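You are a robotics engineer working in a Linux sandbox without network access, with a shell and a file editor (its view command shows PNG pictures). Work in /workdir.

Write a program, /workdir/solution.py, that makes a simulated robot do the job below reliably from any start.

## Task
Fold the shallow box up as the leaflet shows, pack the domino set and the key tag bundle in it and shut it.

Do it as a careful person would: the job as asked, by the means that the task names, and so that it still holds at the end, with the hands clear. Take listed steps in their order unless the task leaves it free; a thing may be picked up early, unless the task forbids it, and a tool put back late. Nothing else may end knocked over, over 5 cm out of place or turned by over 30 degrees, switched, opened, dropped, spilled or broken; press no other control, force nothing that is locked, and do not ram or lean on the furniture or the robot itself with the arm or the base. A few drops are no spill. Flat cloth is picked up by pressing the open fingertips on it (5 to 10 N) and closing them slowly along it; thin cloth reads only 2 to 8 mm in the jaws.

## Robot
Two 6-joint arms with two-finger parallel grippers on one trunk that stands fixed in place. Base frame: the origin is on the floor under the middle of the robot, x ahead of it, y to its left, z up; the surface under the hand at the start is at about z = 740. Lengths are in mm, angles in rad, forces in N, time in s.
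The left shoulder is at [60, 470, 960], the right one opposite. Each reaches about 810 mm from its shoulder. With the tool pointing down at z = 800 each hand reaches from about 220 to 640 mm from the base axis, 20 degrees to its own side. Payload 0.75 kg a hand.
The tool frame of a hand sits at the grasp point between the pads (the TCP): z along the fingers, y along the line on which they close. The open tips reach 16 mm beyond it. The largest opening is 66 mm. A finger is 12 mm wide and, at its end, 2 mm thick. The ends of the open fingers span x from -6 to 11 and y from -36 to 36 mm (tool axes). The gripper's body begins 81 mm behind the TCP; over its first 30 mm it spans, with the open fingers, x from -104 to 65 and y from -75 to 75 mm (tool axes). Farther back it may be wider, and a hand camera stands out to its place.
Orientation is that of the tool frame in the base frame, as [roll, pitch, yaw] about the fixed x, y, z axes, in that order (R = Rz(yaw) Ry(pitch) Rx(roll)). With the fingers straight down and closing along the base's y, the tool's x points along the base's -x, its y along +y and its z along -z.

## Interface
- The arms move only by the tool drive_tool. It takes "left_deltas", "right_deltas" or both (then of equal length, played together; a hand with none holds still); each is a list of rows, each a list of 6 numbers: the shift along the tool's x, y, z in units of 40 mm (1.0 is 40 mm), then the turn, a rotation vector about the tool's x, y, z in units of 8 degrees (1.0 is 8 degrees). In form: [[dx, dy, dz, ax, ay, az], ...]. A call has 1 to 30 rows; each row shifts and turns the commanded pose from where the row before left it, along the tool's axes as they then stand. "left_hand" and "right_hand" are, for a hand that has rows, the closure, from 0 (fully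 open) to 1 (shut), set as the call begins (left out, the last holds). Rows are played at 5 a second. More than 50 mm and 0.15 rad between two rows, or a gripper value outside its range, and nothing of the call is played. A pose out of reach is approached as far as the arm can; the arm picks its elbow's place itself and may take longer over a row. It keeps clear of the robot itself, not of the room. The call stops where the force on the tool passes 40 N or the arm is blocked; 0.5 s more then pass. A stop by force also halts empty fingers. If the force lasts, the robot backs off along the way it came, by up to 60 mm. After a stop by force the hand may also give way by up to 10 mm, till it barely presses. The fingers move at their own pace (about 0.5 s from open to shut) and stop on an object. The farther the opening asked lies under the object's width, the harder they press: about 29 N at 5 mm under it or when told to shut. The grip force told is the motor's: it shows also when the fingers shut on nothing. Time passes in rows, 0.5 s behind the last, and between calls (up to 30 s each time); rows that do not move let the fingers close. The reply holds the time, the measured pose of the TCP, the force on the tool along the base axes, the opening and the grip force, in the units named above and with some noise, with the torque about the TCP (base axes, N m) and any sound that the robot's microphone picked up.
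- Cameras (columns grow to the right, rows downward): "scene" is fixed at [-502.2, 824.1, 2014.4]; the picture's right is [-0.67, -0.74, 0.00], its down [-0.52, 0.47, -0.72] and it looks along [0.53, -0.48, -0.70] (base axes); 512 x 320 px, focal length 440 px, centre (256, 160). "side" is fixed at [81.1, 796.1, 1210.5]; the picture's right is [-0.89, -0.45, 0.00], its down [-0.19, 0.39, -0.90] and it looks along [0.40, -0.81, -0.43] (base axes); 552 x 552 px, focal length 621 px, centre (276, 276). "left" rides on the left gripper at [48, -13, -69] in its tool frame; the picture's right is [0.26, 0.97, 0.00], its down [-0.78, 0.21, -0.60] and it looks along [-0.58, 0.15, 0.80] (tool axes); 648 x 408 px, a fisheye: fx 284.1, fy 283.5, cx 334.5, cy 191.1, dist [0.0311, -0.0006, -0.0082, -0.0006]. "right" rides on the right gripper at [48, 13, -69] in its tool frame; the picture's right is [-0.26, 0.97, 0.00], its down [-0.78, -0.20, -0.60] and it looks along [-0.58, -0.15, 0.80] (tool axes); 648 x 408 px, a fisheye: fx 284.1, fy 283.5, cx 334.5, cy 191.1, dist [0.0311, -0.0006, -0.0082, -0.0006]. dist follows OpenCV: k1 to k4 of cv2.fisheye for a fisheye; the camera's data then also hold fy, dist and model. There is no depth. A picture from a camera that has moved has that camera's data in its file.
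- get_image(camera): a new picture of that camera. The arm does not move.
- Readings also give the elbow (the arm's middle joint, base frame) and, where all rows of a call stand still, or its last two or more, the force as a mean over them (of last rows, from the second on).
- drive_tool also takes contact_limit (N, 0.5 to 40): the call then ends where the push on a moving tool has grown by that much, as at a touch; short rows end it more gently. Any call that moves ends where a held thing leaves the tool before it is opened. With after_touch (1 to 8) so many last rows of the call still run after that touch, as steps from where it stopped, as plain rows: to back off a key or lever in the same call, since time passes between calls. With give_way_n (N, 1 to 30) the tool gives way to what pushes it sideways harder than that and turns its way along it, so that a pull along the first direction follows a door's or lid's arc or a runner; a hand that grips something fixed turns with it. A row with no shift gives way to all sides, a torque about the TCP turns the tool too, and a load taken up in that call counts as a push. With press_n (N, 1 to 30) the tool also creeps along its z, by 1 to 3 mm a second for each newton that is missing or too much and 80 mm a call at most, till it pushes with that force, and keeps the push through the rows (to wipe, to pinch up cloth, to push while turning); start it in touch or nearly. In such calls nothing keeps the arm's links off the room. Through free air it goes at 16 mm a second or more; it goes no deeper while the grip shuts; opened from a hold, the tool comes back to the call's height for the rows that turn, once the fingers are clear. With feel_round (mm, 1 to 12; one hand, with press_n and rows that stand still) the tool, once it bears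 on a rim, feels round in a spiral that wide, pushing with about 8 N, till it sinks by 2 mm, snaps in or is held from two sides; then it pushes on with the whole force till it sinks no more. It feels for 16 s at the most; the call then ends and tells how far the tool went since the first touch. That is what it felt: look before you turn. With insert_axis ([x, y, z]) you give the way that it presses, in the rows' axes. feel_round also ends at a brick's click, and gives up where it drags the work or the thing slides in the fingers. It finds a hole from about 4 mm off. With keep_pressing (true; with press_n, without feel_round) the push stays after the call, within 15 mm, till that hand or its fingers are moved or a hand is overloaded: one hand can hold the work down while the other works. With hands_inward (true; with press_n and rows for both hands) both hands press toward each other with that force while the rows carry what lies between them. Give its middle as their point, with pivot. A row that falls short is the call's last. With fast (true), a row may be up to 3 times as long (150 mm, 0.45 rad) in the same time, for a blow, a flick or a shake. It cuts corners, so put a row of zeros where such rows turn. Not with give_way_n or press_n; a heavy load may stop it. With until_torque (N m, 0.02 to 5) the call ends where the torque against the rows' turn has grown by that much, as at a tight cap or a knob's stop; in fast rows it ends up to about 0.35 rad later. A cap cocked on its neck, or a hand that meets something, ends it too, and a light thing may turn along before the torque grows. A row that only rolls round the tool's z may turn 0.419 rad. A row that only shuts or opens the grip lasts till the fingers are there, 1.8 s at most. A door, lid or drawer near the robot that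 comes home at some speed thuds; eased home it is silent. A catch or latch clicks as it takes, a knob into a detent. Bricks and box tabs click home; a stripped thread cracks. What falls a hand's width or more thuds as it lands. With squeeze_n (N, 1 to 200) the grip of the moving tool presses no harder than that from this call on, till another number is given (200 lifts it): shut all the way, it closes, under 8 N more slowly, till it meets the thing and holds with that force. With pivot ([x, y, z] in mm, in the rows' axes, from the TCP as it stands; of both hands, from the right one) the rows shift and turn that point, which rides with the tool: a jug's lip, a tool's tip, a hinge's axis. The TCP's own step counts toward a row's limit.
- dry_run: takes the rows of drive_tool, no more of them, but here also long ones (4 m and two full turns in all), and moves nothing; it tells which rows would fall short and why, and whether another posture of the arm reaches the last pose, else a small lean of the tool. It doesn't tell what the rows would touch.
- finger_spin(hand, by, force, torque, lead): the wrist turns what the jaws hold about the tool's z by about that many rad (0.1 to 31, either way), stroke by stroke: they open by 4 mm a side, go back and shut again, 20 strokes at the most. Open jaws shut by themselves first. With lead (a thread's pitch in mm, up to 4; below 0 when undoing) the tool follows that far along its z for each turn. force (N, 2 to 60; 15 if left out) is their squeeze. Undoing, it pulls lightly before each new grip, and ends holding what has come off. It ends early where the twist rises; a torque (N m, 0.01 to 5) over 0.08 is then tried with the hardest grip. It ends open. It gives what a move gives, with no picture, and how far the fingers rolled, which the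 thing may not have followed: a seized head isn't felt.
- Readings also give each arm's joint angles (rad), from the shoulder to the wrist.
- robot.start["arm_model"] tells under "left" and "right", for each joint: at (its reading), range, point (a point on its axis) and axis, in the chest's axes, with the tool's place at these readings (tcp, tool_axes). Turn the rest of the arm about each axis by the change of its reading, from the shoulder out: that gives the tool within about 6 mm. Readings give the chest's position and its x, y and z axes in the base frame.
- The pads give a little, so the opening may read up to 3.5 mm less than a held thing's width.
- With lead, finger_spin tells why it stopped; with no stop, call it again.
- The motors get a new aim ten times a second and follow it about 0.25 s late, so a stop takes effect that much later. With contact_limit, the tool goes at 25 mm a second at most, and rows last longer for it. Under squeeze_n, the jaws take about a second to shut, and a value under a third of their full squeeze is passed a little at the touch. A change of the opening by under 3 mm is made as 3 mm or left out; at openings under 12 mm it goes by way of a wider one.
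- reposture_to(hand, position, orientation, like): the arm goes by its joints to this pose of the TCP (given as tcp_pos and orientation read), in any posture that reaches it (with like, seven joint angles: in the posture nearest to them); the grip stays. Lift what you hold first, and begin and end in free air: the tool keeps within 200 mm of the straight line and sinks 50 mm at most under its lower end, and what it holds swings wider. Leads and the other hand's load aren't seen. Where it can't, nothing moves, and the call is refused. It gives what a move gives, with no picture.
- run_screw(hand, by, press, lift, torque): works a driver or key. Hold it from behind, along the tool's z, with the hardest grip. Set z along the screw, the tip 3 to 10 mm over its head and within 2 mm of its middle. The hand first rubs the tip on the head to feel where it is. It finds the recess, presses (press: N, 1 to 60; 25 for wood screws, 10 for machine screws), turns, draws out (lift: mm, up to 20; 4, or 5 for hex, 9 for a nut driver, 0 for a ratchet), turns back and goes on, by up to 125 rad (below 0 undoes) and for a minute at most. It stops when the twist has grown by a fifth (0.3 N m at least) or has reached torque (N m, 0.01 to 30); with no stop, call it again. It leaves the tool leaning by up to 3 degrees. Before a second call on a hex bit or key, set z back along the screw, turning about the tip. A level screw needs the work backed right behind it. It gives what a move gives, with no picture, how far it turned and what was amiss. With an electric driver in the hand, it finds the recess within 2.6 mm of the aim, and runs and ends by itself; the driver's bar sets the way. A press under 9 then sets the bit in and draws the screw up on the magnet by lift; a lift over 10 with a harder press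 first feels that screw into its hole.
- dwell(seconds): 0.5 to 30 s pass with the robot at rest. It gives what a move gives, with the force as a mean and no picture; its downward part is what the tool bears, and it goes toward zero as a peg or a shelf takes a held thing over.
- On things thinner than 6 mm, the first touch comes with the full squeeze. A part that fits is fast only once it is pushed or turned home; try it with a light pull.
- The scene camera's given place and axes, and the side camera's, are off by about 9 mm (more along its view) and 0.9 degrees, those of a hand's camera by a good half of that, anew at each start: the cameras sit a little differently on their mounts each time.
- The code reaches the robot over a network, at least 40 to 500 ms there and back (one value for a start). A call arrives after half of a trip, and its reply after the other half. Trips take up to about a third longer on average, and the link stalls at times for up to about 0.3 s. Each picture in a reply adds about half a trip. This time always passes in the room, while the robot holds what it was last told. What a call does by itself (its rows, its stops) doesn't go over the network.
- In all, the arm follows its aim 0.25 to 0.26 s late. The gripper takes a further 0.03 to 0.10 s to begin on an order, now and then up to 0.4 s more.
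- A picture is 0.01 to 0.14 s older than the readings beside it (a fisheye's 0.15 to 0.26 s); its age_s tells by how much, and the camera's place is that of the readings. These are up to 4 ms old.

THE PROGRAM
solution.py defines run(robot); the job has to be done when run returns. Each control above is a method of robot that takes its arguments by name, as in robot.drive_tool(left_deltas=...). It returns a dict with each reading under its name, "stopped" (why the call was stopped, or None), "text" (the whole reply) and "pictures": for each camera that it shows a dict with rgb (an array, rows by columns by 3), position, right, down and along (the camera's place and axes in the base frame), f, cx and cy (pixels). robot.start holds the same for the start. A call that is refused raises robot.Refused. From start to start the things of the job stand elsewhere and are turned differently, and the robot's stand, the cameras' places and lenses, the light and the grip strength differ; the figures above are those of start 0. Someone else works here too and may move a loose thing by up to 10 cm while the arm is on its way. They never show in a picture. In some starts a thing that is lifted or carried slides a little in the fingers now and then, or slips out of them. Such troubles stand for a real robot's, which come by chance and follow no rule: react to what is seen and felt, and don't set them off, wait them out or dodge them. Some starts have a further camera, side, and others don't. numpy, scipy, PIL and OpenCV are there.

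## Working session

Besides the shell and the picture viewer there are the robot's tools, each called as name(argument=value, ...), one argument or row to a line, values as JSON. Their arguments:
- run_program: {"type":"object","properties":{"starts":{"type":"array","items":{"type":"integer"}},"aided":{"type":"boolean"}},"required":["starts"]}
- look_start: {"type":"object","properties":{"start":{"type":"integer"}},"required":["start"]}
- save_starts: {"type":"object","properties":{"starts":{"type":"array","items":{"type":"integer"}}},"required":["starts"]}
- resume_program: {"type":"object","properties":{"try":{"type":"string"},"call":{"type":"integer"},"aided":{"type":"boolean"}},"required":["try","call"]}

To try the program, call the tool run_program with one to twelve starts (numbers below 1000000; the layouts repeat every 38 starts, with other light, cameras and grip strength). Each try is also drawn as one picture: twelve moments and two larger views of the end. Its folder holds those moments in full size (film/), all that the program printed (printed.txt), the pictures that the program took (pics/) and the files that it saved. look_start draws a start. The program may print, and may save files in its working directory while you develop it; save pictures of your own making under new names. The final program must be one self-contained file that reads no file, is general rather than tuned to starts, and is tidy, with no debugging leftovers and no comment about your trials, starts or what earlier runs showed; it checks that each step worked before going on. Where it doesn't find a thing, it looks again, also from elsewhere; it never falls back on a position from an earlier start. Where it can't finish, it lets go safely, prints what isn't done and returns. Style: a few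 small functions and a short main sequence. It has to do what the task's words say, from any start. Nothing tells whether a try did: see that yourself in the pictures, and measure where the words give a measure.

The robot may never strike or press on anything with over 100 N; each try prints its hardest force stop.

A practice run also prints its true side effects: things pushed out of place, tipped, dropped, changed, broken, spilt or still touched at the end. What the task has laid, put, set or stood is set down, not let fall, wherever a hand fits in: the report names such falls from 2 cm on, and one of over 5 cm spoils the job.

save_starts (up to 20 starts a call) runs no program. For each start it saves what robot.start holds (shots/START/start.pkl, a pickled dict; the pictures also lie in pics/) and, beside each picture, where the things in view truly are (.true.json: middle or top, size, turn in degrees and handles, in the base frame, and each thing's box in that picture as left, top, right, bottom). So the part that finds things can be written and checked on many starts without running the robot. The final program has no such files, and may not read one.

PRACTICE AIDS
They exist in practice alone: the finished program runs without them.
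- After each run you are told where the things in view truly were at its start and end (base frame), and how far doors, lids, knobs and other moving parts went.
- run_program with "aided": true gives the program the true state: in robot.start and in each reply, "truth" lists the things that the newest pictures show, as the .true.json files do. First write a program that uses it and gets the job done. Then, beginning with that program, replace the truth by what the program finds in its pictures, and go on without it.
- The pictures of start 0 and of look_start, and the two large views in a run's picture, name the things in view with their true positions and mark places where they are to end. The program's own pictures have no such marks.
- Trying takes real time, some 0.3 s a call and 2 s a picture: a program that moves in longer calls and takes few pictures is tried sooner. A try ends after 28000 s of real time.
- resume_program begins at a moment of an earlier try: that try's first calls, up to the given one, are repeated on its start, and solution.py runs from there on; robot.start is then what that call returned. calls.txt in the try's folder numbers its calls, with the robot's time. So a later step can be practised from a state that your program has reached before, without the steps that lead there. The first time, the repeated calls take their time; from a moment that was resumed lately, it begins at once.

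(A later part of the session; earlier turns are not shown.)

```bash
cd /workdir && cat src/vision.py
```

```text
# ---------------------------------------------------------------- the box

CARD = 3.0
THINGS = {'domino set': vec(110, 45, 26), 'key tag bundle': vec(100, 40, 25)}
Panel = namedtuple('Panel', 'parent crease outward corners')


def blank():
    """The panels of the flat blank, parents first. Paired ones carry the sign of their u."""
    def whole(*half):
        return [*half, *((-u, v) for u, v in reversed(half))]
    panels = {
        'base': Panel(None, (0, 0), V, whole((76.5, -81.6), (76.5, 81.6))),
        'front': Panel('base', (0, -81.6), -V, whole((77.7, -131.5), (77.7, -81.6))),
        'top': Panel('front', (0, -131.5), -V, whole((73.7, -138.4), (73.7, -131.5))),
        'inner': Panel('top', (0, -138.4), -V, whole((25, -185.5), (28, -188.7), (55, -188.7), (58, -185.5),
                                                     (70.5, -185.5), (73.5, -138.4))),
        'back': Panel('base', (0, 81.6), V, whole((75.5, 81.6), (75.5, 131.8))),
        'lid': Panel('back', (0, 131.8), V, whole((72, 131.8), (72, 284.6))),
        'flap': Panel('lid', (0, 284.6), V, whole((67.5, 284.6), (54, 325)))}
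    for s in (1, -1):
        def half(*corners):
            return [(s * u, v) for u, v in corners][::s]
        panels['side', s] = Panel('base', (76.5 * s, 0), s * U, half(
            (76.5, -78.2), (126.3, -78.2), (126.3, 78.2), (76.5, 78.2)))
        panels['front ear', s] = Panel(('side', s), (0, -78.2), -V, half(
            (79, -137.3), (114, -137.3), (124.5, -117), (124.5, -78.2), (79, -78.2)))
        panels['back ear', s] = Panel(('side', s), (0, 78.2), V, half(
            (79, 78.2), (124.5, 78.2), (124.5, 116), (115, 135.6), (79, 135.6)))
        panels['wing', s] = Panel('lid', (72 * s, 0), s * U, half(
            (72, 138.5), (80, 141), (88, 146), (94, 152), (104, 167), (113.3, 183), (113.3, 261), (72, 277)))
    return panels


def rim(corners):
    """Points along an outline on the card's two faces, and the outward direction at each."""
    points, normals = [], []
    for a, b in zip(np.array(corners, float), np.roll(corners, -1, 0)):
        length = np.linalg.norm(b - a)
        for d in np.arange(2.5, length - 2, 4):
            points.append([[*a + (b - a) * d / length, z] for z in (0, CARD)])
            normals.append([(b - a)[1] / length, (a - b)[0] / length, 0])
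    return np.array(points), np.array(normals)


PANELS = blank()
RIMS = {name: rim(panel.corners) for name, panel in PANELS.items()}


class Box(Frame):
    """Where the box lies and how far each of its creases is folded."""

    def __init__(self, *pose):
        super().__init__(*pose)
        self.angles = dict.fromkeys(PANELS, 0.0)
        self.expected = {}      # the angles that the work since the last look should have given
        self.loose = set()      # the creases that have been broken

    def placements(self):
        placed = {None: (self.axes, self.world(np.zeros(3)))}
        for name, panel in PANELS.items():
            (R, t), crease = placed[panel.parent], vec(*panel.crease, CARD / 2)
            fold = R @ turn((panel.outward[1], -panel.outward[0], 0), self.angles[name])
            placed[name] = fold, t + (R - fold) @ crease
        return [(name, *placed[name]) for name in PANELS]

    def edges(self):
        """Points on the panels' edges, with the directions outward and along the edge."""
        parts = [(RIMS[name][0] @ R.T + t, RIMS[name][1] @ R.T, np.cross(Z, RIMS[name][1]) @ R.T)
                 for name, R, t in self.placements()]
        return [np.concatenate(part) for part in zip(*parts)]

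    def silhouette(self, eye, grid):
        """The part of the table that the box hides from an eye."""
        mask = np.zeros(grid.shape, np.uint8)
        for name, R, t in self.placements():
            corners = np.array([(u, v, z) for u, v in PANELS[name].corners for z in (0, CARD)]) @ R.T + t
            cv2.fillConvexPoly(mask, cv2.convexHull(np.int32(grid.pixels(corners, eye) * 16)), 1, shift=4)
        return mask


# ---------------------------------------------------------------- seeing

class Grid:
    """A map of the table: rows along x, columns along y."""

    def __init__(self, centre, half, cell):
        self.corner, self.cell = np.subtract(centre[:2], half), cell
        self.shape = tuple(int(2 * h / cell) + 1 for h in half)

    def points(self, height=0):
        xy = np.moveaxis(np.indices(self.shape), 0, -1) * self.cell + self.corner
        return np.dstack([xy, np.full(self.shape, TABLE + height)])

    def pixels(self, points, eye):
        """Column and row of the places that lie behind the points, seen from the eye."""
        scale = (eye[2] - TABLE) / np.maximum(eye[2] - points[..., 2:], 10)
        return ((eye[:2] + (points[..., :2] - eye[:2]) * scale - self.corner) / self.cell)[..., ::-1]


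ROOM = Grid((500, 0), (340, 700), 4)


class View:
    """A hand camera's picture. Its pixels are sorted by their colour relative to the blue table's."""

    def __init__(self, arm, joints, picture):
        self.arm, self.joints, self.lens = arm, joints, picture
        rgb = cv2.GaussianBlur(picture['rgb'].astype(np.float32), (0, 0), 0.8) + 4
        log = np.log(rgb)
        colour = np.dstack([log[..., 0] - log[..., 1], log[..., 1] - log[..., 2], log.max(2)])
        blue = (log[..., 2] - log[..., 0] > 0.2) & (rgb.max(2) > 70)
        check(blue.sum() > 2000, 'the table is not in view')
        red, yellow, light = np.moveaxis(colour - np.median(colour[blue], 0), 2, 0)
        self.table = (red + yellow < 0.3) & (light > -0.9)
        self.card = (red + yellow > 0.74) & (red < 0.8) & (light > -1.0)
        self.colours = {'domino set': (yellow - 0.6 * red > 0.31) & (abs(red - 0.4) < 0.2) & (light > -0.6),
                        'key tag bundle': (red > 0.9) & (light > -0.8)}
        self.warmth = rgb[..., 0] - rgb[..., 2]

    @classmethod
    def take(cls, arm):
        arm.rig.wait(0.5)
        return cls(arm, arm.joints, arm.rig.robot.get_image(camera=arm.name)['pictures'][arm.name])

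    @property
    def camera(self):
        return self.arm.camera(self.joints)

    def sample(self, image, points, camera=None):
        """What an image of this view holds at an array of points in the room."""
        (eye, axes), lens = camera or self.camera, self.lens
        x, y, z = np.moveaxis((points - eye) @ axes, -1, 0)
        r = np.hypot(x, y) + 1e-9
        angle = np.minimum(np.arctan2(r, z), 1.4)
        scale = angle * np.polyval([*lens['dist'][::-1], 1], angle ** 2) / r
        return cv2.remap(np.float32(image), np.float32(lens['f'] * x * scale + lens['cx']),
                         np.float32(lens['fy'] * y * scale + lens['cy']), cv2.INTER_LINEAR)

    def table_outline(self, grid):
        solid = cv2.erode(np.uint8(self.sample(self.table, grid.points()) > 0.9), np.ones((3, 3)), iterations=2)
        return cv2.fillConvexPoly(solid, cv2.convexHull(cv2.findNonZero(solid)), 1) if solid.any() else solid

    def evidence(self, grid):
        """A map with 1 where card shows within the table's outline, -1 where the table shows, else 0."""
        table, card = (self.sample(image, grid.points()) for image in (self.table, self.card))
        return card * (self.table_outline(grid) | self.arm.rig.over_table(grid.points())) - table

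    def search(self, box, shift, swing, step=4):
        """Put the box where its silhouette agrees best with the picture, within a shift and swing of its place."""
        evidence, found = cv2.copyMakeBorder(self.evidence(ROOM), 85, 85, 85, 85, cv2.BORDER_CONSTANT), []
        near = np.uint8(np.linalg.norm(ROOM.points()[..., :2] - box.pose[:2], axis=2) < shift)
        for box.pose[2] in box.pose[2] + np.arange(-swing, swing + 1, step):
            shape = box.silhouette(self.camera[0], Grid(box.pose, (340, 340), ROOM.cell))
            _, score, _, at = cv2.minMaxLoc(cv2.matchTemplate(evidence, np.float32(shape), cv2.TM_CCORR), near)
            found.append((score, *ROOM.corner + vec(*at[::-1]) * ROOM.cell, box.pose[2]))
        box.pose = vec(*max(found)[1:])

    def scan(self, box):
        """Set the worked creases to what agrees best with the picture, between their former and expected angles."""
        grid, before, expected = Grid(box.pose, (260, 380), 2), dict(box.angles), box.expected
        evidence, eye = self.evidence(grid), self.camera[0]

        def score(angles):
            box.angles.update(angles)
            return (box.silhouette(eye, grid) * evidence).sum() - 0.6 * sum(abs(angles[n] - expected[n]) for n in angles)
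        for names in (expected, *([name] for name in expected)):
            choices = [{n: before[n] + f * (expected[n] - before[n]) for n in names} for f in np.linspace(0, 1, 12)]
            box.angles.update(max(choices, key=score))

    def fit(self, box):
        """Fit the box's place and angles to its outline. Tells whether they agree."""
        names = [name for name in PANELS if name in box.expected or box.angles[name]]

        def residuals(x):
            box.pose = x[:3]
            box.angles.update(zip(names, x[3:]))
            return misses(box.edges()[0][index], planes, camera)
        x = prior = np.r_[box.pose, [box.angles[name] for name in names]]
        camera, spread = self.camera, np.r_[30, 30, 10, [12 if name in box.expected else 1.5 for name in names]]
        for reach in (14, 8, 4, 3):
            index, planes, share = self.match(box, reach)
            x = robust_fit(residuals, x, spread, reach / 4, prior)
            residuals(x)
        return share > 0.75 and len(planes) > 50

    def find(self, name, size, floor):
        """The place of a thing to be packed, its u along its length, or None; and whether its top has that size.

        Side faces may add to the patch of its colour, but only towards the camera."""
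        grid = Grid((500, 0), (280, 680), 2)
        mask = np.uint8(self.sample(self.colours[name], grid.points(floor + size[2])) > 0.5)
        mask = cv2.morphologyEx(mask, cv2.MORPH_CLOSE, np.ones((5, 5))) * self.table_outline(grid)
        mask = cv2.morphologyEx(mask, cv2.MORPH_OPEN, np.ones((7, 7)))
        points = grid.points()[..., :2]
        middle = points.reshape(-1, 2)[cv2.GaussianBlur(np.float32(mask), (0, 0), 15).argmax()]
        points = points[(mask > 0) & (np.linalg.norm(points - middle, axis=2) < 90)]
        if len(points) < 120:
            return None, False
        centre, sides, yaw = cv2.minAreaRect(np.float32(points))
        place = Frame(*centre, (yaw + 90 * (sides[0] > sides[1])) % 180 - 90, floor)
        eye, excess = place.local(self.camera[0]), np.sort(sides)[::-1] + 2 - size[:2]
        flanks = size[2] / eye[2] * np.maximum(abs(eye[:2]) - size[:2] / 2, 0)
        place.pose[:2] -= place.axes[:2, :2] @ (np.sign(eye[:2]) * np.clip(excess, 0, flanks) / 2)
        return place, np.all((-8 < excess) & (excess < 8 + flanks))

    def match(self, box, reach, camera=None):
        """Find the box's outline against the table, up to reach mm from where it should be.

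        Gives the edge points found, the plane of sight that each lies in (camera axes) and the share found."""
        eye, axes = camera or self.camera
        points, outward, along = box.edges()
        normals = unit(np.cross(points[:, 0] - eye, along))
        normals *= np.sign((normals * outward).sum(1, keepdims=True))
        face = ((points[:, 1] - points[:, 0]) * normals).sum(1) > 0
        points, grid = points[np.arange(len(face)), face * 1], Grid(box.pose, (400, 400), 1)
        column, row = np.clip(np.rint(grid.pixels(points + 3 * normals, eye)), 0, 800).astype(int).T
        index = np.flatnonzero(box.silhouette(eye, grid)[row, column] == 0)
        steps = np.arange(-reach - 3, reach + 3.1, 0.5)
        lines = points[index, None] + normals[index, None] * steps[:, None]
        card, table, warmth = (self.sample(image, lines, (eye, axes)) for image in (self.card, self.table, self.warmth))
        drop = (warmth[:, 4:-8] - warmth[:, 8:-4]) * (card[:, :-12] > 0.5) * (table[:, 12:] > 0.5)
        seen = drop.max(1) > 4
        wrong = (table.min(1) > 0.5) | (card.min(1) > 0.5) & self.arm.rig.over_table(lines[:, -1])
        rays = lines[np.arange(len(index)), drop.argmax(1) + 6] - eye
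        planes = unit(np.cross(rays, along[index])) * 200 / np.linalg.norm(rays, axis=1, keepdims=True)
        return (index[seen], face[index][seen] * 1), planes[seen] @ axes, seen.sum() / max((seen | wrong).sum(), 1)


def misses(points, planes, camera):
    """How far points lie off their planes of sight, as if seen from 200 mm."""
    return ((points - camera[0]) @ camera[1] * planes).sum(1)


def robust_fit(residuals, x, spread, scale, prior=None):
    """Gauss-Newton with Cauchy weights; x is drawn towards the prior by its spread."""
    prior = x if prior is None else prior
    for _ in range(4):
        r = residuals(x)
        J = np.array([residuals(x + d) - r for d in np.eye(len(x)) * 0.01]).T * 100
        weighted = J.T * 0.1 / (1 + (r / scale) ** 2)
        x = x - np.linalg.solve(weighted @ J + np.diag(spread ** -2.0), weighted @ r + (x - prior) / spread ** 2)
    return x


def align(view, box):
    """Match the flat blank in a view whose camera is not calibrated yet."""
    box, x = Box(*box.pose), np.zeros(6)
    view.search(box, 70, 12)
    points, (eye, axes) = box.edges()[0], view.camera

    def camera(x):
        return eye + x[:3], turn(x[3:]) @ axes
    for reach in (20, 12, 8, 5, 3, 3):
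        index, planes, share = view.match(box, reach, camera(x))
        x = robust_fit(lambda x: misses(points[index], planes, camera(x)), x, vec(30, 30, 10, 5, 5, 5), reach / 4, 0 * x)
    return (view, index, planes) if share > 0.8 and len(planes) > 80 else None


def calibrate(rig, box, matches):
    """Fit both arms' errors and the blank's place to all matches. Gives each view's typical miss."""
    def residuals(x):
        box.pose, rig.front.errors, rig.back.errors = x[:3], x[3:18], x[18:]
        points = box.edges()[0]
        return [misses(points[index], planes, view.camera) for view, index, planes in matches]
    x = prior = np.r_[box.pose, np.zeros(30)]
    spread = np.r_[50, 50, 10, ([1, 1, 1, 2, 2, 3] + [4] * 3 + [0.5] * 3 + [1.5] * 3) * 2]
    for scale in (20, 5, 1.5):
        x = robust_fit(lambda x: np.concatenate(residuals(x)), x, spread, scale, prior)
    return np.array([np.median(abs(r)) for r in residuals(x)])
```

```bash
cd /workdir && head -60 runs/082_start33/out.txt | cut -c1-220; cat tools/brief.sh; cat tools/out.sh; cat tools/trace.py
```

```text
cal 15 of 16 miss 0.22 0.43 [419.2 -46.1 -19.7] [1.6 0.3 -0.2 -4.3 0.1 3.3] [-0.4 -0.4 0.3 1.1 0.6 -5.8]
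cal 18 of 16 miss 0.3 0.48 [419.4 -45.1 -19.8] [1.7 0.5 -0.5 -4.4 0.2 3.6] [-0.5 -0.4 0.3 1.1 0.6 -5.9]
edge 256.0 flip 1.0
== 0 lay_ready domino set 62
71 domino set [469.6 -490.2 66.3] [1 1 1 1 1 1]  
== 1 lay_ready key tag bundle 73
91 key tag bundle [628 256.7 -86.5] [1 1 1 1 1 1]  
101 grasp l[94,354,14] e[0,-1,2] F[-1,0,3] w40  
119 down l[-140,454,13] e[1,2,3] F[-3,0,14] w40  
== 2 loosen s+ 123
127 at [418.8 -44.8 -19.7] | d[-0.6 0.2 0.1] 
F10 F12 F13 F13 F15 F15 [-1,-6] F12 F12 F13 [-1,6] 168 at [417.3 -96.1 -14.4] | d[-1.1 -0 0.4] 
F10 F12 F13 F16 F16 F15 [-2,-6] F12 F14 F13 [1,6] 209 at [415.6 -99.7 -11.6] | d[-0.8 0.3 0.2] 
F10 F12 F13 F14 F15 F16 [-2,-6] F10 F26 F8 [1,3] 250 at [413.5 -99.5 -8.7] | d[-0.9 -0.4 0.1] 
F10 F12 F15 F13 F15 F16 [-2,-5] F14 F17 F11 [1,5] 287 RETRY the box does not slide into place r[0,-21,90] e[-1,2,0] F[-1,-1,-2] w0 l[-89,500,249] e[1,-1,-1] F[1,0,-1] w0  
296 at [415.4 -99.9 -6.7] | d[-0.1 -0.8 0.1] 
F9 F11 F14 F15 F16 F17 [-3,-4] F11 F27 F8 [3,0] 337 at [410.2 -96.8 -4.7] | d[-1.2 -0.7 0.1] 
F9 F15 F12 F13 F14 F14 [0,-3] F13 F19 F12 [-1,7] 378 at [413.7 -102 -3.3] | d[-0.7 -1 0.5] 
-29 -31 -31 -30 2 36 7.9/13 7.9/14 -5 7.9/26 b9.4 | 7.9/18 7.6/20 7.0/22 6.5/22 5.9/21 5.3/24 -3.4/18 405 prise 38 r[61,-59,-1] e[-6,1,0] F[7,1,18] w46  RS16
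413 at [409.2 -101.4 -4.8] s+=16 | d[0.8 -0.3 0] 
== 3 loosen s- 413
F11 F12 F13 F14 F15 F15 [-1,-2] F20 F5 F25 [-3,2] 458 at [415.9 -97.2 -3.6] | d[-0.6 -0.1 0.2] 
-30 -29 -28 -27 35 7.3/21 7.0/24 14 -30 4.1/14 b6.5 | 2.4/24 2.1/20 1.8/22 1.5/23 1.5/24 1.0/25 0.1/23 484 prise 38 r[-69,-63,1] e[1,-2,-2] F[-7,5,23] w50  LS41
492 at [416.5 -95.5 -1.7] s-=18 | d[1.1 -0.4 0.1] LS15
== 4 loosen inner 492
-26 -28 -26 -28 35 9.4/22 9.2/24 26 1 6.5/25 b6.5 | 6.0/20 5.7/20 5.4/22 5.1/22 4.8/24 4.8/23 4.2/23 522 prise 38 r[-5,-130,1] e[-2,1,-1] F[5,-7,23] w51  IW30 WT12
530 at [414.3 -93.2 -1.5] inner=10 | d[-0.2 -0.1 0.2] IW9 WT1
== 5 raise_flap s+ 530
149/18 161/13 551 swept r[32,-55,17] e[0,3,1] F[5,2,13] w0  RBE-78 RFE-78 RS161
557 at [411.6 -91 -2.2] s+=97 fe+=-44 be+=-45 | d[-0.8 1 -0.4] RBE-44 RS96
== 6 raise_flap s- 557
157/20 164/13 569 swept r[-30,-59,16] e[3,-1,-1] F[-3,1,13] w0  LBE-77 LFE-77 LS160 RFE-44
575 at [416.1 -89.5 -0.5] s-=95 fe-=-43 be-=-43 | d[-0.3 0.5 0.3] LBE-43 LFE-43 LS96
== 7 fold_front_ear 1 575
584 ear r[90,-111,25] e[0,0,2] F[-2,-2,4] w2  RFE-26 RS94
587 twisted r[59,-47,24] e[0,-1,2] F[-3,-4,7] w2  RFE148 RS88
594 at [416.7 -88.7 -0.2] s+=92 fe+=90 | d[0.3 0.4 -0.4] RFE88 RS90
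== 8 fold_front_ear -1 594
603 ear r[-90,-112,22] e[0,-1,-2] F[2,-1,3] w2  LFE-26 LS94
606 twisted r[-58,-46,22] e[1,0,0] F[4,5,-5] w2  LFE149 LS88
613 at [415.3 -89.4 -0.2] s-=87 fe-=87 | d[-1.1 0.7 -0.4] LFE88
== 9 roll_front 613
624 wall up r[-2,-58,85] e[-2,3,2] F[-3,-3,2] w20  FW90 IW25 LFE90 RFE90 WT18
631 rolled r[-4,-61,44] e[-4,5,-1] F[0,-1,5] w20  LS90 WT97
636 at [415.5 -89 0] front=53 top=59 inner=13 | d[-1 0 -0.2] FW52 IW16 LFE88 RFE88 WT56
== 10 lock_front 636
653 deep r[1,-82,11] e[1,1,2] F[2,1,-4] w19  FW89 IW88 LFE90 RFE90 WT80
655 pinched r[1,-78,11] e[1,1,2] F[3,3,0] w8  IW109 WT71
658 heard: click, click
663 tucked  IW99 WT80
670 pressed r[0,-76,52] e[0,1,2] F[0,-1,23] w0  IW89 WT90
676 at [417.8 -89.6 0.5] front=91 top=86 inner=90 | d[0.4 -0.5 0.3] 
== 11 loosen w+ 676
F16 F17 F18 [1,-2] 705 at [414.8 -70 0.6] | d[-1.6 0.1 -0.6] 
-25 -28 -25 -26 26 10.6/13 10.9/20 -5 9.5/26 b8.2 | 9.2/17 8.6/19 8.3/20 7.7/23 7.1/24 -3.0/23 729 prise 30 l[57,235,2] e[-7,-1,-1] F[3,1,23] w38  RLW11
737 at [413.1 -69 1.4] w+=12 | d[-1.4 1.1 0.2] 
738 RETRY the flap slipped off the finger r[-111,-328,249] e[0,0,-1] F[1,0,-1] w0 l[-53,235,137] e[1,0,-3] F[1,-1,-2] w66  
-24 -21 -21 -23 -11 36 8.9/15 8.9/18 22 1 8.6/30 b9.1 | 8.3/17 7.7/19 7.1/22 6.5/21 5.7/25 4.8/23 2.5/19 772 prise 38 l[59,234,3] e[-3,-1,2] F[8,-2,19] w44  RLW59
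780 at [413 -69.3 2.2] w+=28 | d[-0.4 0.8 0] RLW28
== 12 loosen w- 780
#!/bin/bash
# only the trouble in a run
for d in /workdir/runs/$1_start*; do echo "#### ${d##*/}"; grep -E "${2:-RETRY|FAILED|Error|REFUSED|SHORT|ALL DONE|force on|blocked}" $d/out.txt | cut -c1-${3:-210} | sed 's/ | d\[[^]]*\]//; s/ \+/ /g'; done
#!/bin/bash
# tools/out.sh NNN [from-pattern] [to-pattern]
for d in /workdir/runs/$1_start*; do echo "#### ${d##*/}"; sed -n "/${2:-.}/,/${3:-^real}/p" $d/out.txt | cut -c1-250 | sed 's/ | d\[[^]]*\]//; s/ \+/ /g'; done
# tools/trace.py run a b : readings of both hands in the box frame
exec(open('/workdir/tools/nlib.py').read())
d,rig=load(sys.argv[1]); I=lambda v:str(np.round(v).astype(int).tolist()).replace(' ','')
for e in d['log']:
    if int(sys.argv[2])<=e['n']<=int(sys.argv[3]) and e['f']!='get_image':
        rig.reading=e['r']; box=Box(*e['box'][0]); o=f"{e['n']} {e['f'][:5]}"
        for a in rig.arms:
            s=e['arms'][a.name]; a.errors=s['errors']; a.at=s['at']
            if len(sys.argv)>4 and a.name[0]!=sys.argv[4]: continue
            o+=f" | {a.name[0]}{I(box.local(a.where()))} e{I((a.where()-s['goal'][0]-s['goal'][1]@a.at)@box.axes)} F{I(a.force@box.axes)} ff{I(s['push']@box.axes)} w{a.width:.1f} g{e['r'][a.name+'_grip_force']:.0f}"
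        print(o)
```

```bash
cd /workdir && python tools/trace.py 082_start33 140 166 | cut -c1-200
```

```text
140 drive | r[1,-16,3] e[0,1,-1] F[-1,-1,10] ff[0,0,-10] w0.0 g23 | l[-1,206,95] e[-1,1,5] F[-2,1,1] ff[0,0,0] w0.0 g23
141 drive | r[0,-17,3] e[-1,0,-1] F[0,0,11] ff[0,0,-10] w0.0 g23 | l[0,206,14] e[0,1,1] F[1,0,0] ff[0,0,0] w0.0 g22
142 drive | r[0,-17,3] e[-1,0,-1] F[-1,0,10] ff[0,0,-10] w0.0 g23 | l[-1,206,7] e[-1,1,0] F[-1,0,1] ff[0,0,0] w0.0 g23
143 drive | r[0,-17,3] e[-1,0,-1] F[-2,-1,10] ff[0,0,-10] w0.0 g23 | l[-1,206,5] e[-1,1,0] F[-2,1,3] ff[0,0,0] w0.0 g22
144 drive | r[0,-17,3] e[-1,0,-1] F[-1,-1,11] ff[0,0,-10] w0.0 g23 | l[1,205,5] e[1,0,2] F[-2,1,3] ff[0,0,0] w0.0 g22
145 drive | r[0,-17,3] e[-1,0,-1] F[-1,-1,10] ff[0,0,-10] w0.0 g23 | l[1,205,5] e[1,0,4] F[-2,1,4] ff[0,0,0] w0.0 g23
146 drive | r[0,-17,3] e[-1,0,-1] F[0,0,10] ff[0,0,-10] w0.0 g24 | l[2,205,6] e[2,0,7] F[-6,2,10] ff[0,0,0] w0.0 g23
147 drive | r[1,-16,4] e[0,1,0] F[-1,-1,10] ff[0,0,-10] w0.0 g23 | l[2,205,5] e[0,0,-1] F[4,-2,14] ff[0,0,-16] w0.0 g23
148 drive | r[0,-16,4] e[-1,1,0] F[-1,-2,12] ff[0,0,-10] w0.0 g23 | l[-14,206,5] e[-1,2,-1] F[7,1,10] ff[-4,0,-16] w0.0 g24
149 drive | r[0,-16,4] e[-1,1,0] F[-1,-1,11] ff[0,0,-10] w0.0 g22 | l[-27,206,6] e[-1,3,0] F[9,1,12] ff[-4,0,-20] w0.0 g23
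150 drive | r[0,-16,4] e[-1,1,0] F[-1,-1,12] ff[0,0,-10] w0.0 g23 | l[-41,204,5] e[-2,3,-1] F[9,0,13] ff[-4,-1,-23] w0.0 g23
151 drive | r[-1,-16,3] e[-2,1,-1] F[-2,-1,11] ff[0,0,-10] w0.0 g23 | l[-53,203,4] e[0,5,-1] F[9,1,13] ff[-4,-1,-25] w0.0 g23
152 drive | r[-2,-15,3] e[-3,1,-1] F[-2,0,12] ff[0,0,-10] w0.0 g23 | l[-65,201,5] e[0,6,0] F[9,3,15] ff[-4,-1,-26] w0.0 g23
153 drive | r[-2,-15,3] e[-3,1,-1] F[-3,-1,11] ff[0,0,-10] w0.0 g22 | l[-77,197,5] e[1,7,0] F[9,2,15] ff[-4,-1,-26] w0.0 g23
154 drive | r[-2,-15,3] e[-3,1,-1] F[-2,-2,12] ff[0,0,-10] w0.0 g23 | l[-77,199,6] e[0,2,1] F[-1,1,-2] ff[0,0,-4] w0.0 g22
155 drive | r[-2,-15,3] e[-3,1,-1] F[-2,-2,11] ff[0,0,-10] w0.0 g23 | l[-77,197,90] e[0,0,0] F[0,0,-2] ff[0,0,0] w0.0 g24
156 drive | r[-2,-16,3] e[-4,1,-1] F[-2,-1,12] ff[0,0,-10] w0.0 g23 | l[-77,197,120] e[0,0,0] F[0,0,-2] ff[0,0,0] w0.0 g23
157 repos | r[-2,-15,4] e[-3,2,-1] F[-1,-3,12] ff[0,0,-10] w0.0 g22 | l[-249,381,249] e[-171,184,129] F[2,-1,0] ff[0,0,0] w0.0 g23
158 drive | r[-3,-16,3] e[0,-1,-1] F[1,-1,21] ff[0,0,-16] w0.0 g23 | l[-250,383,250] e[2,1,0] F[3,0,1] ff[0,0,0] w0.0 g23
159 drive | r[5,-38,4] e[1,-2,0] F[-2,6,12] ff[1,-4,-16] w0.0 g23 | l[-251,383,250] e[2,1,0] F[2,1,0] ff[0,0,0] w0.0 g22
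160 drive | r[12,-57,3] e[2,-3,-1] F[-2,7,12] ff[1,-4,-19] w0.0 g23 | l[-251,383,250] e[2,1,0] F[2,0,0] ff[0,0,0] w0.0 g22
161 drive | r[18,-76,3] e[2,-4,0] F[-2,7,13] ff[1,-4,-21] w0.0 g23 | l[-251,382,250] e[2,0,0] F[2,1,1] ff[0,0,0] w0.0 g23
162 drive | r[19,-75,4] e[0,1,1] F[-1,-1,0] ff[0,0,-4] w0.0 g23 | l[-251,382,250] e[2,0,0] F[1,-1,0] ff[0,0,0] w0.0 g23
163 drive | r[19,-75,89] e[0,1,-1] F[0,0,-2] ff[0,0,0] w0.0 g23 | l[-251,382,250] e[2,0,0] F[2,1,0] ff[0,0,0] w0.0 g23
164 drive | r[0,-22,109] e[-1,1,-1] F[0,0,-1] ff[0,0,0] w0.0 g23 | l[-89,501,250] e[2,0,0] F[1,-1,0] ff[0,0,0] w0.0 g22
165 repos | r[-63,-51,132] e[-64,-29,22] F[1,1,-3] ff[0,0,0] w0.0 g23 | l[-89,501,250] e[2,0,0] F[1,0,-1] ff[0,0,0] w0.0 g23
166 drive | r[-62,-52,133] e[-2,-2,-7] F[0,-1,-2] ff[0,0,0] w65.8 g0 | l[-89,501,249] e[1,0,-1] F[1,1,0] ff[0,0,0] w0.0 g22
```

```bash
cd /workdir && grep -hE "^(F-?[0-9]+ ){3}" runs/08[12]_start*/out.txt | cut -c1-110 | head -70
```

```text
F17 F17 F16 F17 F16 F16 [5,1] F21 F15 F18 [0,-3] 170 at [419.6 -99.5 0.8] | d[1.8 1.1 -0.2] 
F9 F21 F12 [4,0] 191 at [408.7 -96.8 0.4] | d[1.9 0.8 -0.5] 
F19 F18 F16 [0,-2] 474 at [417.4 -71.9 0.8] | d[0.5 0.7 -0.1] 
F19 F17 F15 [2,-3] 714 at [409.7 -14.7 0.5] | d[-0.2 -0.1 0.5] 
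F19 F19 F16 F19 F12 F15 [0,-1] F12 F12 F13 [3,1] 165 at [406.3 -90.3 7.4] | d[0 -1.7 0.5] 
F22 F16 F19 F15 F17 F15 [2,1] F12 F20 F11 [6,-3] 206 at [398.1 -83.2 1.5] | d[-1.2 -1.6 0.6] 
F18 F18 F15 [-6,5] 267 at [408.3 -91.3 -0.2] | d[-1 -1.7 -0.1] 
F12 F12 F13 [4,1] 327 at [399 -83.5 1.1] | d[-1.2 -1 0.2] 
F21 F0 F23 [-16,18] 583 at [418.9 -93 3.1] | d[-1.4 0.6 0.2] 
F25 F1 F26 F5 F32 F2 [-16,-14] F10 F13 F14 [4,-2] 665 at [398.4 -76.5 1.3] | d[-1.9 1.1 0.4] 
F23 F4 F20 [-15,15] 687 at [420.8 -93.1 3] | d[-1.5 1.5 0.1] 
F19 F18 F16 F16 F16 F17 [3,1] F14 F12 F14 [6,-1] 769 at [396.9 -79.7 -1.2] | d[-1.4 0.8 -0.1] 
F18 F18 F18 [2,-3] 891 at [404.2 -13.5 -2.5] | d[-1.1 1.1 0.6] 
F10 F13 F14 [0,5] 963 at [404.1 -20.4 -2.4] | d[-2.2 0.1 0.7] 
F9 F10 F14 F15 F16 F16 [-2,-7] F10 F13 F14 [0,3] 196 at [402 -82.5 -5.3] | d[-1.3 -1.4 0.6] 
F10 F12 F12 F14 F14 F14 [-1,-3] F21 F8 F21 [-8,10] 237 at [409.1 -89.1 -2.1] | d[-0.2 -0 0.8] 
F8 F30 F6 F19 F9 F20 [3,0] F20 F9 F27 [-10,8] 542 at [418 -87.8 -0.7] | d[-1.2 0.3 0.2] 
F10 F13 F12 [5,1] 565 at [399.3 -80.5 -2.1] | d[-1 -0.4 -0.1] 
F10 F14 F13 [1,1] 588 at [392.3 -83.1 -2.5] | d[-1 -1 0.4] 
F9 F21 F10 F23 F11 F16 [-2,-2] F18 F16 F17 [1,-2] 798 at [404.1 -12.6 -2.4] | d[-2.1 -1.5 0.6] 
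F20 F18 F18 F12 F20 F14 [3,1] F10 F12 F14 [2,4] 165 at [403.5 -90.4 1.3] | d[1.1 -0 -0.2] 
F23 F1 F31 F1 F28 F4 [-10,-12] F18 F10 F24 [4,-2] 508 at [394.2 -80.1 1.9] | d[-0.2 0.2 -0.5] 
F19 F12 F21 [0,3] 530 at [411.6 -83.8 2.3] | d[-0.8 0.6 -0.2] 
F17 F19 F16 [1,-3] 693 at [403 -13.1 0] | d[-0.4 0.2 -0.4] 
F9 F12 F15 F16 F14 F15 [-1,-6] F11 F12 F14 [1,5] 208 at [417.1 -95.6 -6.5] | d[0.2 -0.3 -0.6] 
F9 F12 F13 F13 F14 F14 [-1,-4] F11 F14 F13 [2,3] 248 at [410.9 -98.5 -2.7] | d[-0.9 -0.2 -0.9] 
F10 F14 F13 F15 F13 F16 [-2,-3] F15 F21 F1 [-17,19] 333 at [423.3 -105.6 -0.7] | d[-0.5 0.6 0.1] 
F11 F16 F13 [5,-1] 355 at [411.1 -95.2 -1.3] | d[-0.8 0 -0.5] 
F19 F16 F16 [-2,0] 837 at [421.3 -73 1.8] | d[0.4 0.2 -0.4] 
F11 F14 F13 [3,1] 934 at [417 -74.5 1.3] | d[0.1 -1.3 0.1] 
F17 F18 F12 [0,-2] 1147 at [414.7 -11.8 -0.7] | d[-0.2 -1.6 -0.9] 
F21 F18 F17 F15 F16 F16 [1,0] F11 F13 F14 [2,4] 202 at [417.5 -99.9 2.2] | d[-0.1 -0.3 0] 
F11 F11 F14 [4,1] 224 at [408.8 -95.1 2.5] | d[-1.8 0.4 0.3] 
F20 F15 F17 [-1,-1] 513 at [421.2 -73.1 1.7] | d[-0.4 0.5 0.5] 
F17 F18 F12 [3,-3] 749 at [412.4 -12.6 0.3] | d[0.8 -0.1 0.1] 
F10 F12 F13 F13 F15 F15 [-1,-6] F12 F12 F13 [-1,6] 168 at [417.3 -96.1 -14.4] | d[-1.1 -0 0.4] 
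F10 F12 F13 F16 F16 F15 [-2,-6] F12 F14 F13 [1,6] 209 at [415.6 -99.7 -11.6] | d[-0.8 0.3 0.2] 
F10 F12 F13 F14 F15 F16 [-2,-6] F10 F26 F8 [1,3] 250 at [413.5 -99.5 -8.7] | d[-0.9 -0.4 0.1] 
F10 F12 F15 F13 F15 F16 [-2,-5] F14 F17 F11 [1,5] 287 RETRY the box does not slide into place r[0,-21,90] e[-1
F9 F11 F14 F15 F16 F17 [-3,-4] F11 F27 F8 [3,0] 337 at [410.2 -96.8 -4.7] | d[-1.2 -0.7 0.1] 
F9 F15 F12 F13 F14 F14 [0,-3] F13 F19 F12 [-1,7] 378 at [413.7 -102 -3.3] | d[-0.7 -1 0.5] 
F11 F12 F13 F14 F15 F15 [-1,-2] F20 F5 F25 [-3,2] 458 at [415.9 -97.2 -3.6] | d[-0.6 -0.1 0.2] 
F16 F17 F18 [1,-2] 705 at [414.8 -70 0.6] | d[-1.6 0.1 -0.6] 
F18 F17 F13 [2,-3] 1059 at [414 -10.5 -1] | d[-0.4 -0.4 -0.2] 
F9 F10 F14 F16 F17 F16 [-7,-7] F20 F18 F14 [-3,5] 180 at [415.1 -98.2 -3.6] | d[-2 -1.3 0.4] 
F9 F10 F14 F15 F14 F14 [-1,-4] F13 F13 F16 [-1,4] 262 at [413.7 -98.1 -1.6] | d[-1.5 -0.1 -0.6] 
F18 F17 F13 [1,-1] 511 at [410.1 -72.3 -0.5] | d[-0 -0.4 -0.4] 
F18 F17 F15 [2,-2] 711 at [411.3 -10.3 -1.9] | d[-0.8 -0.3 0.1] 
```

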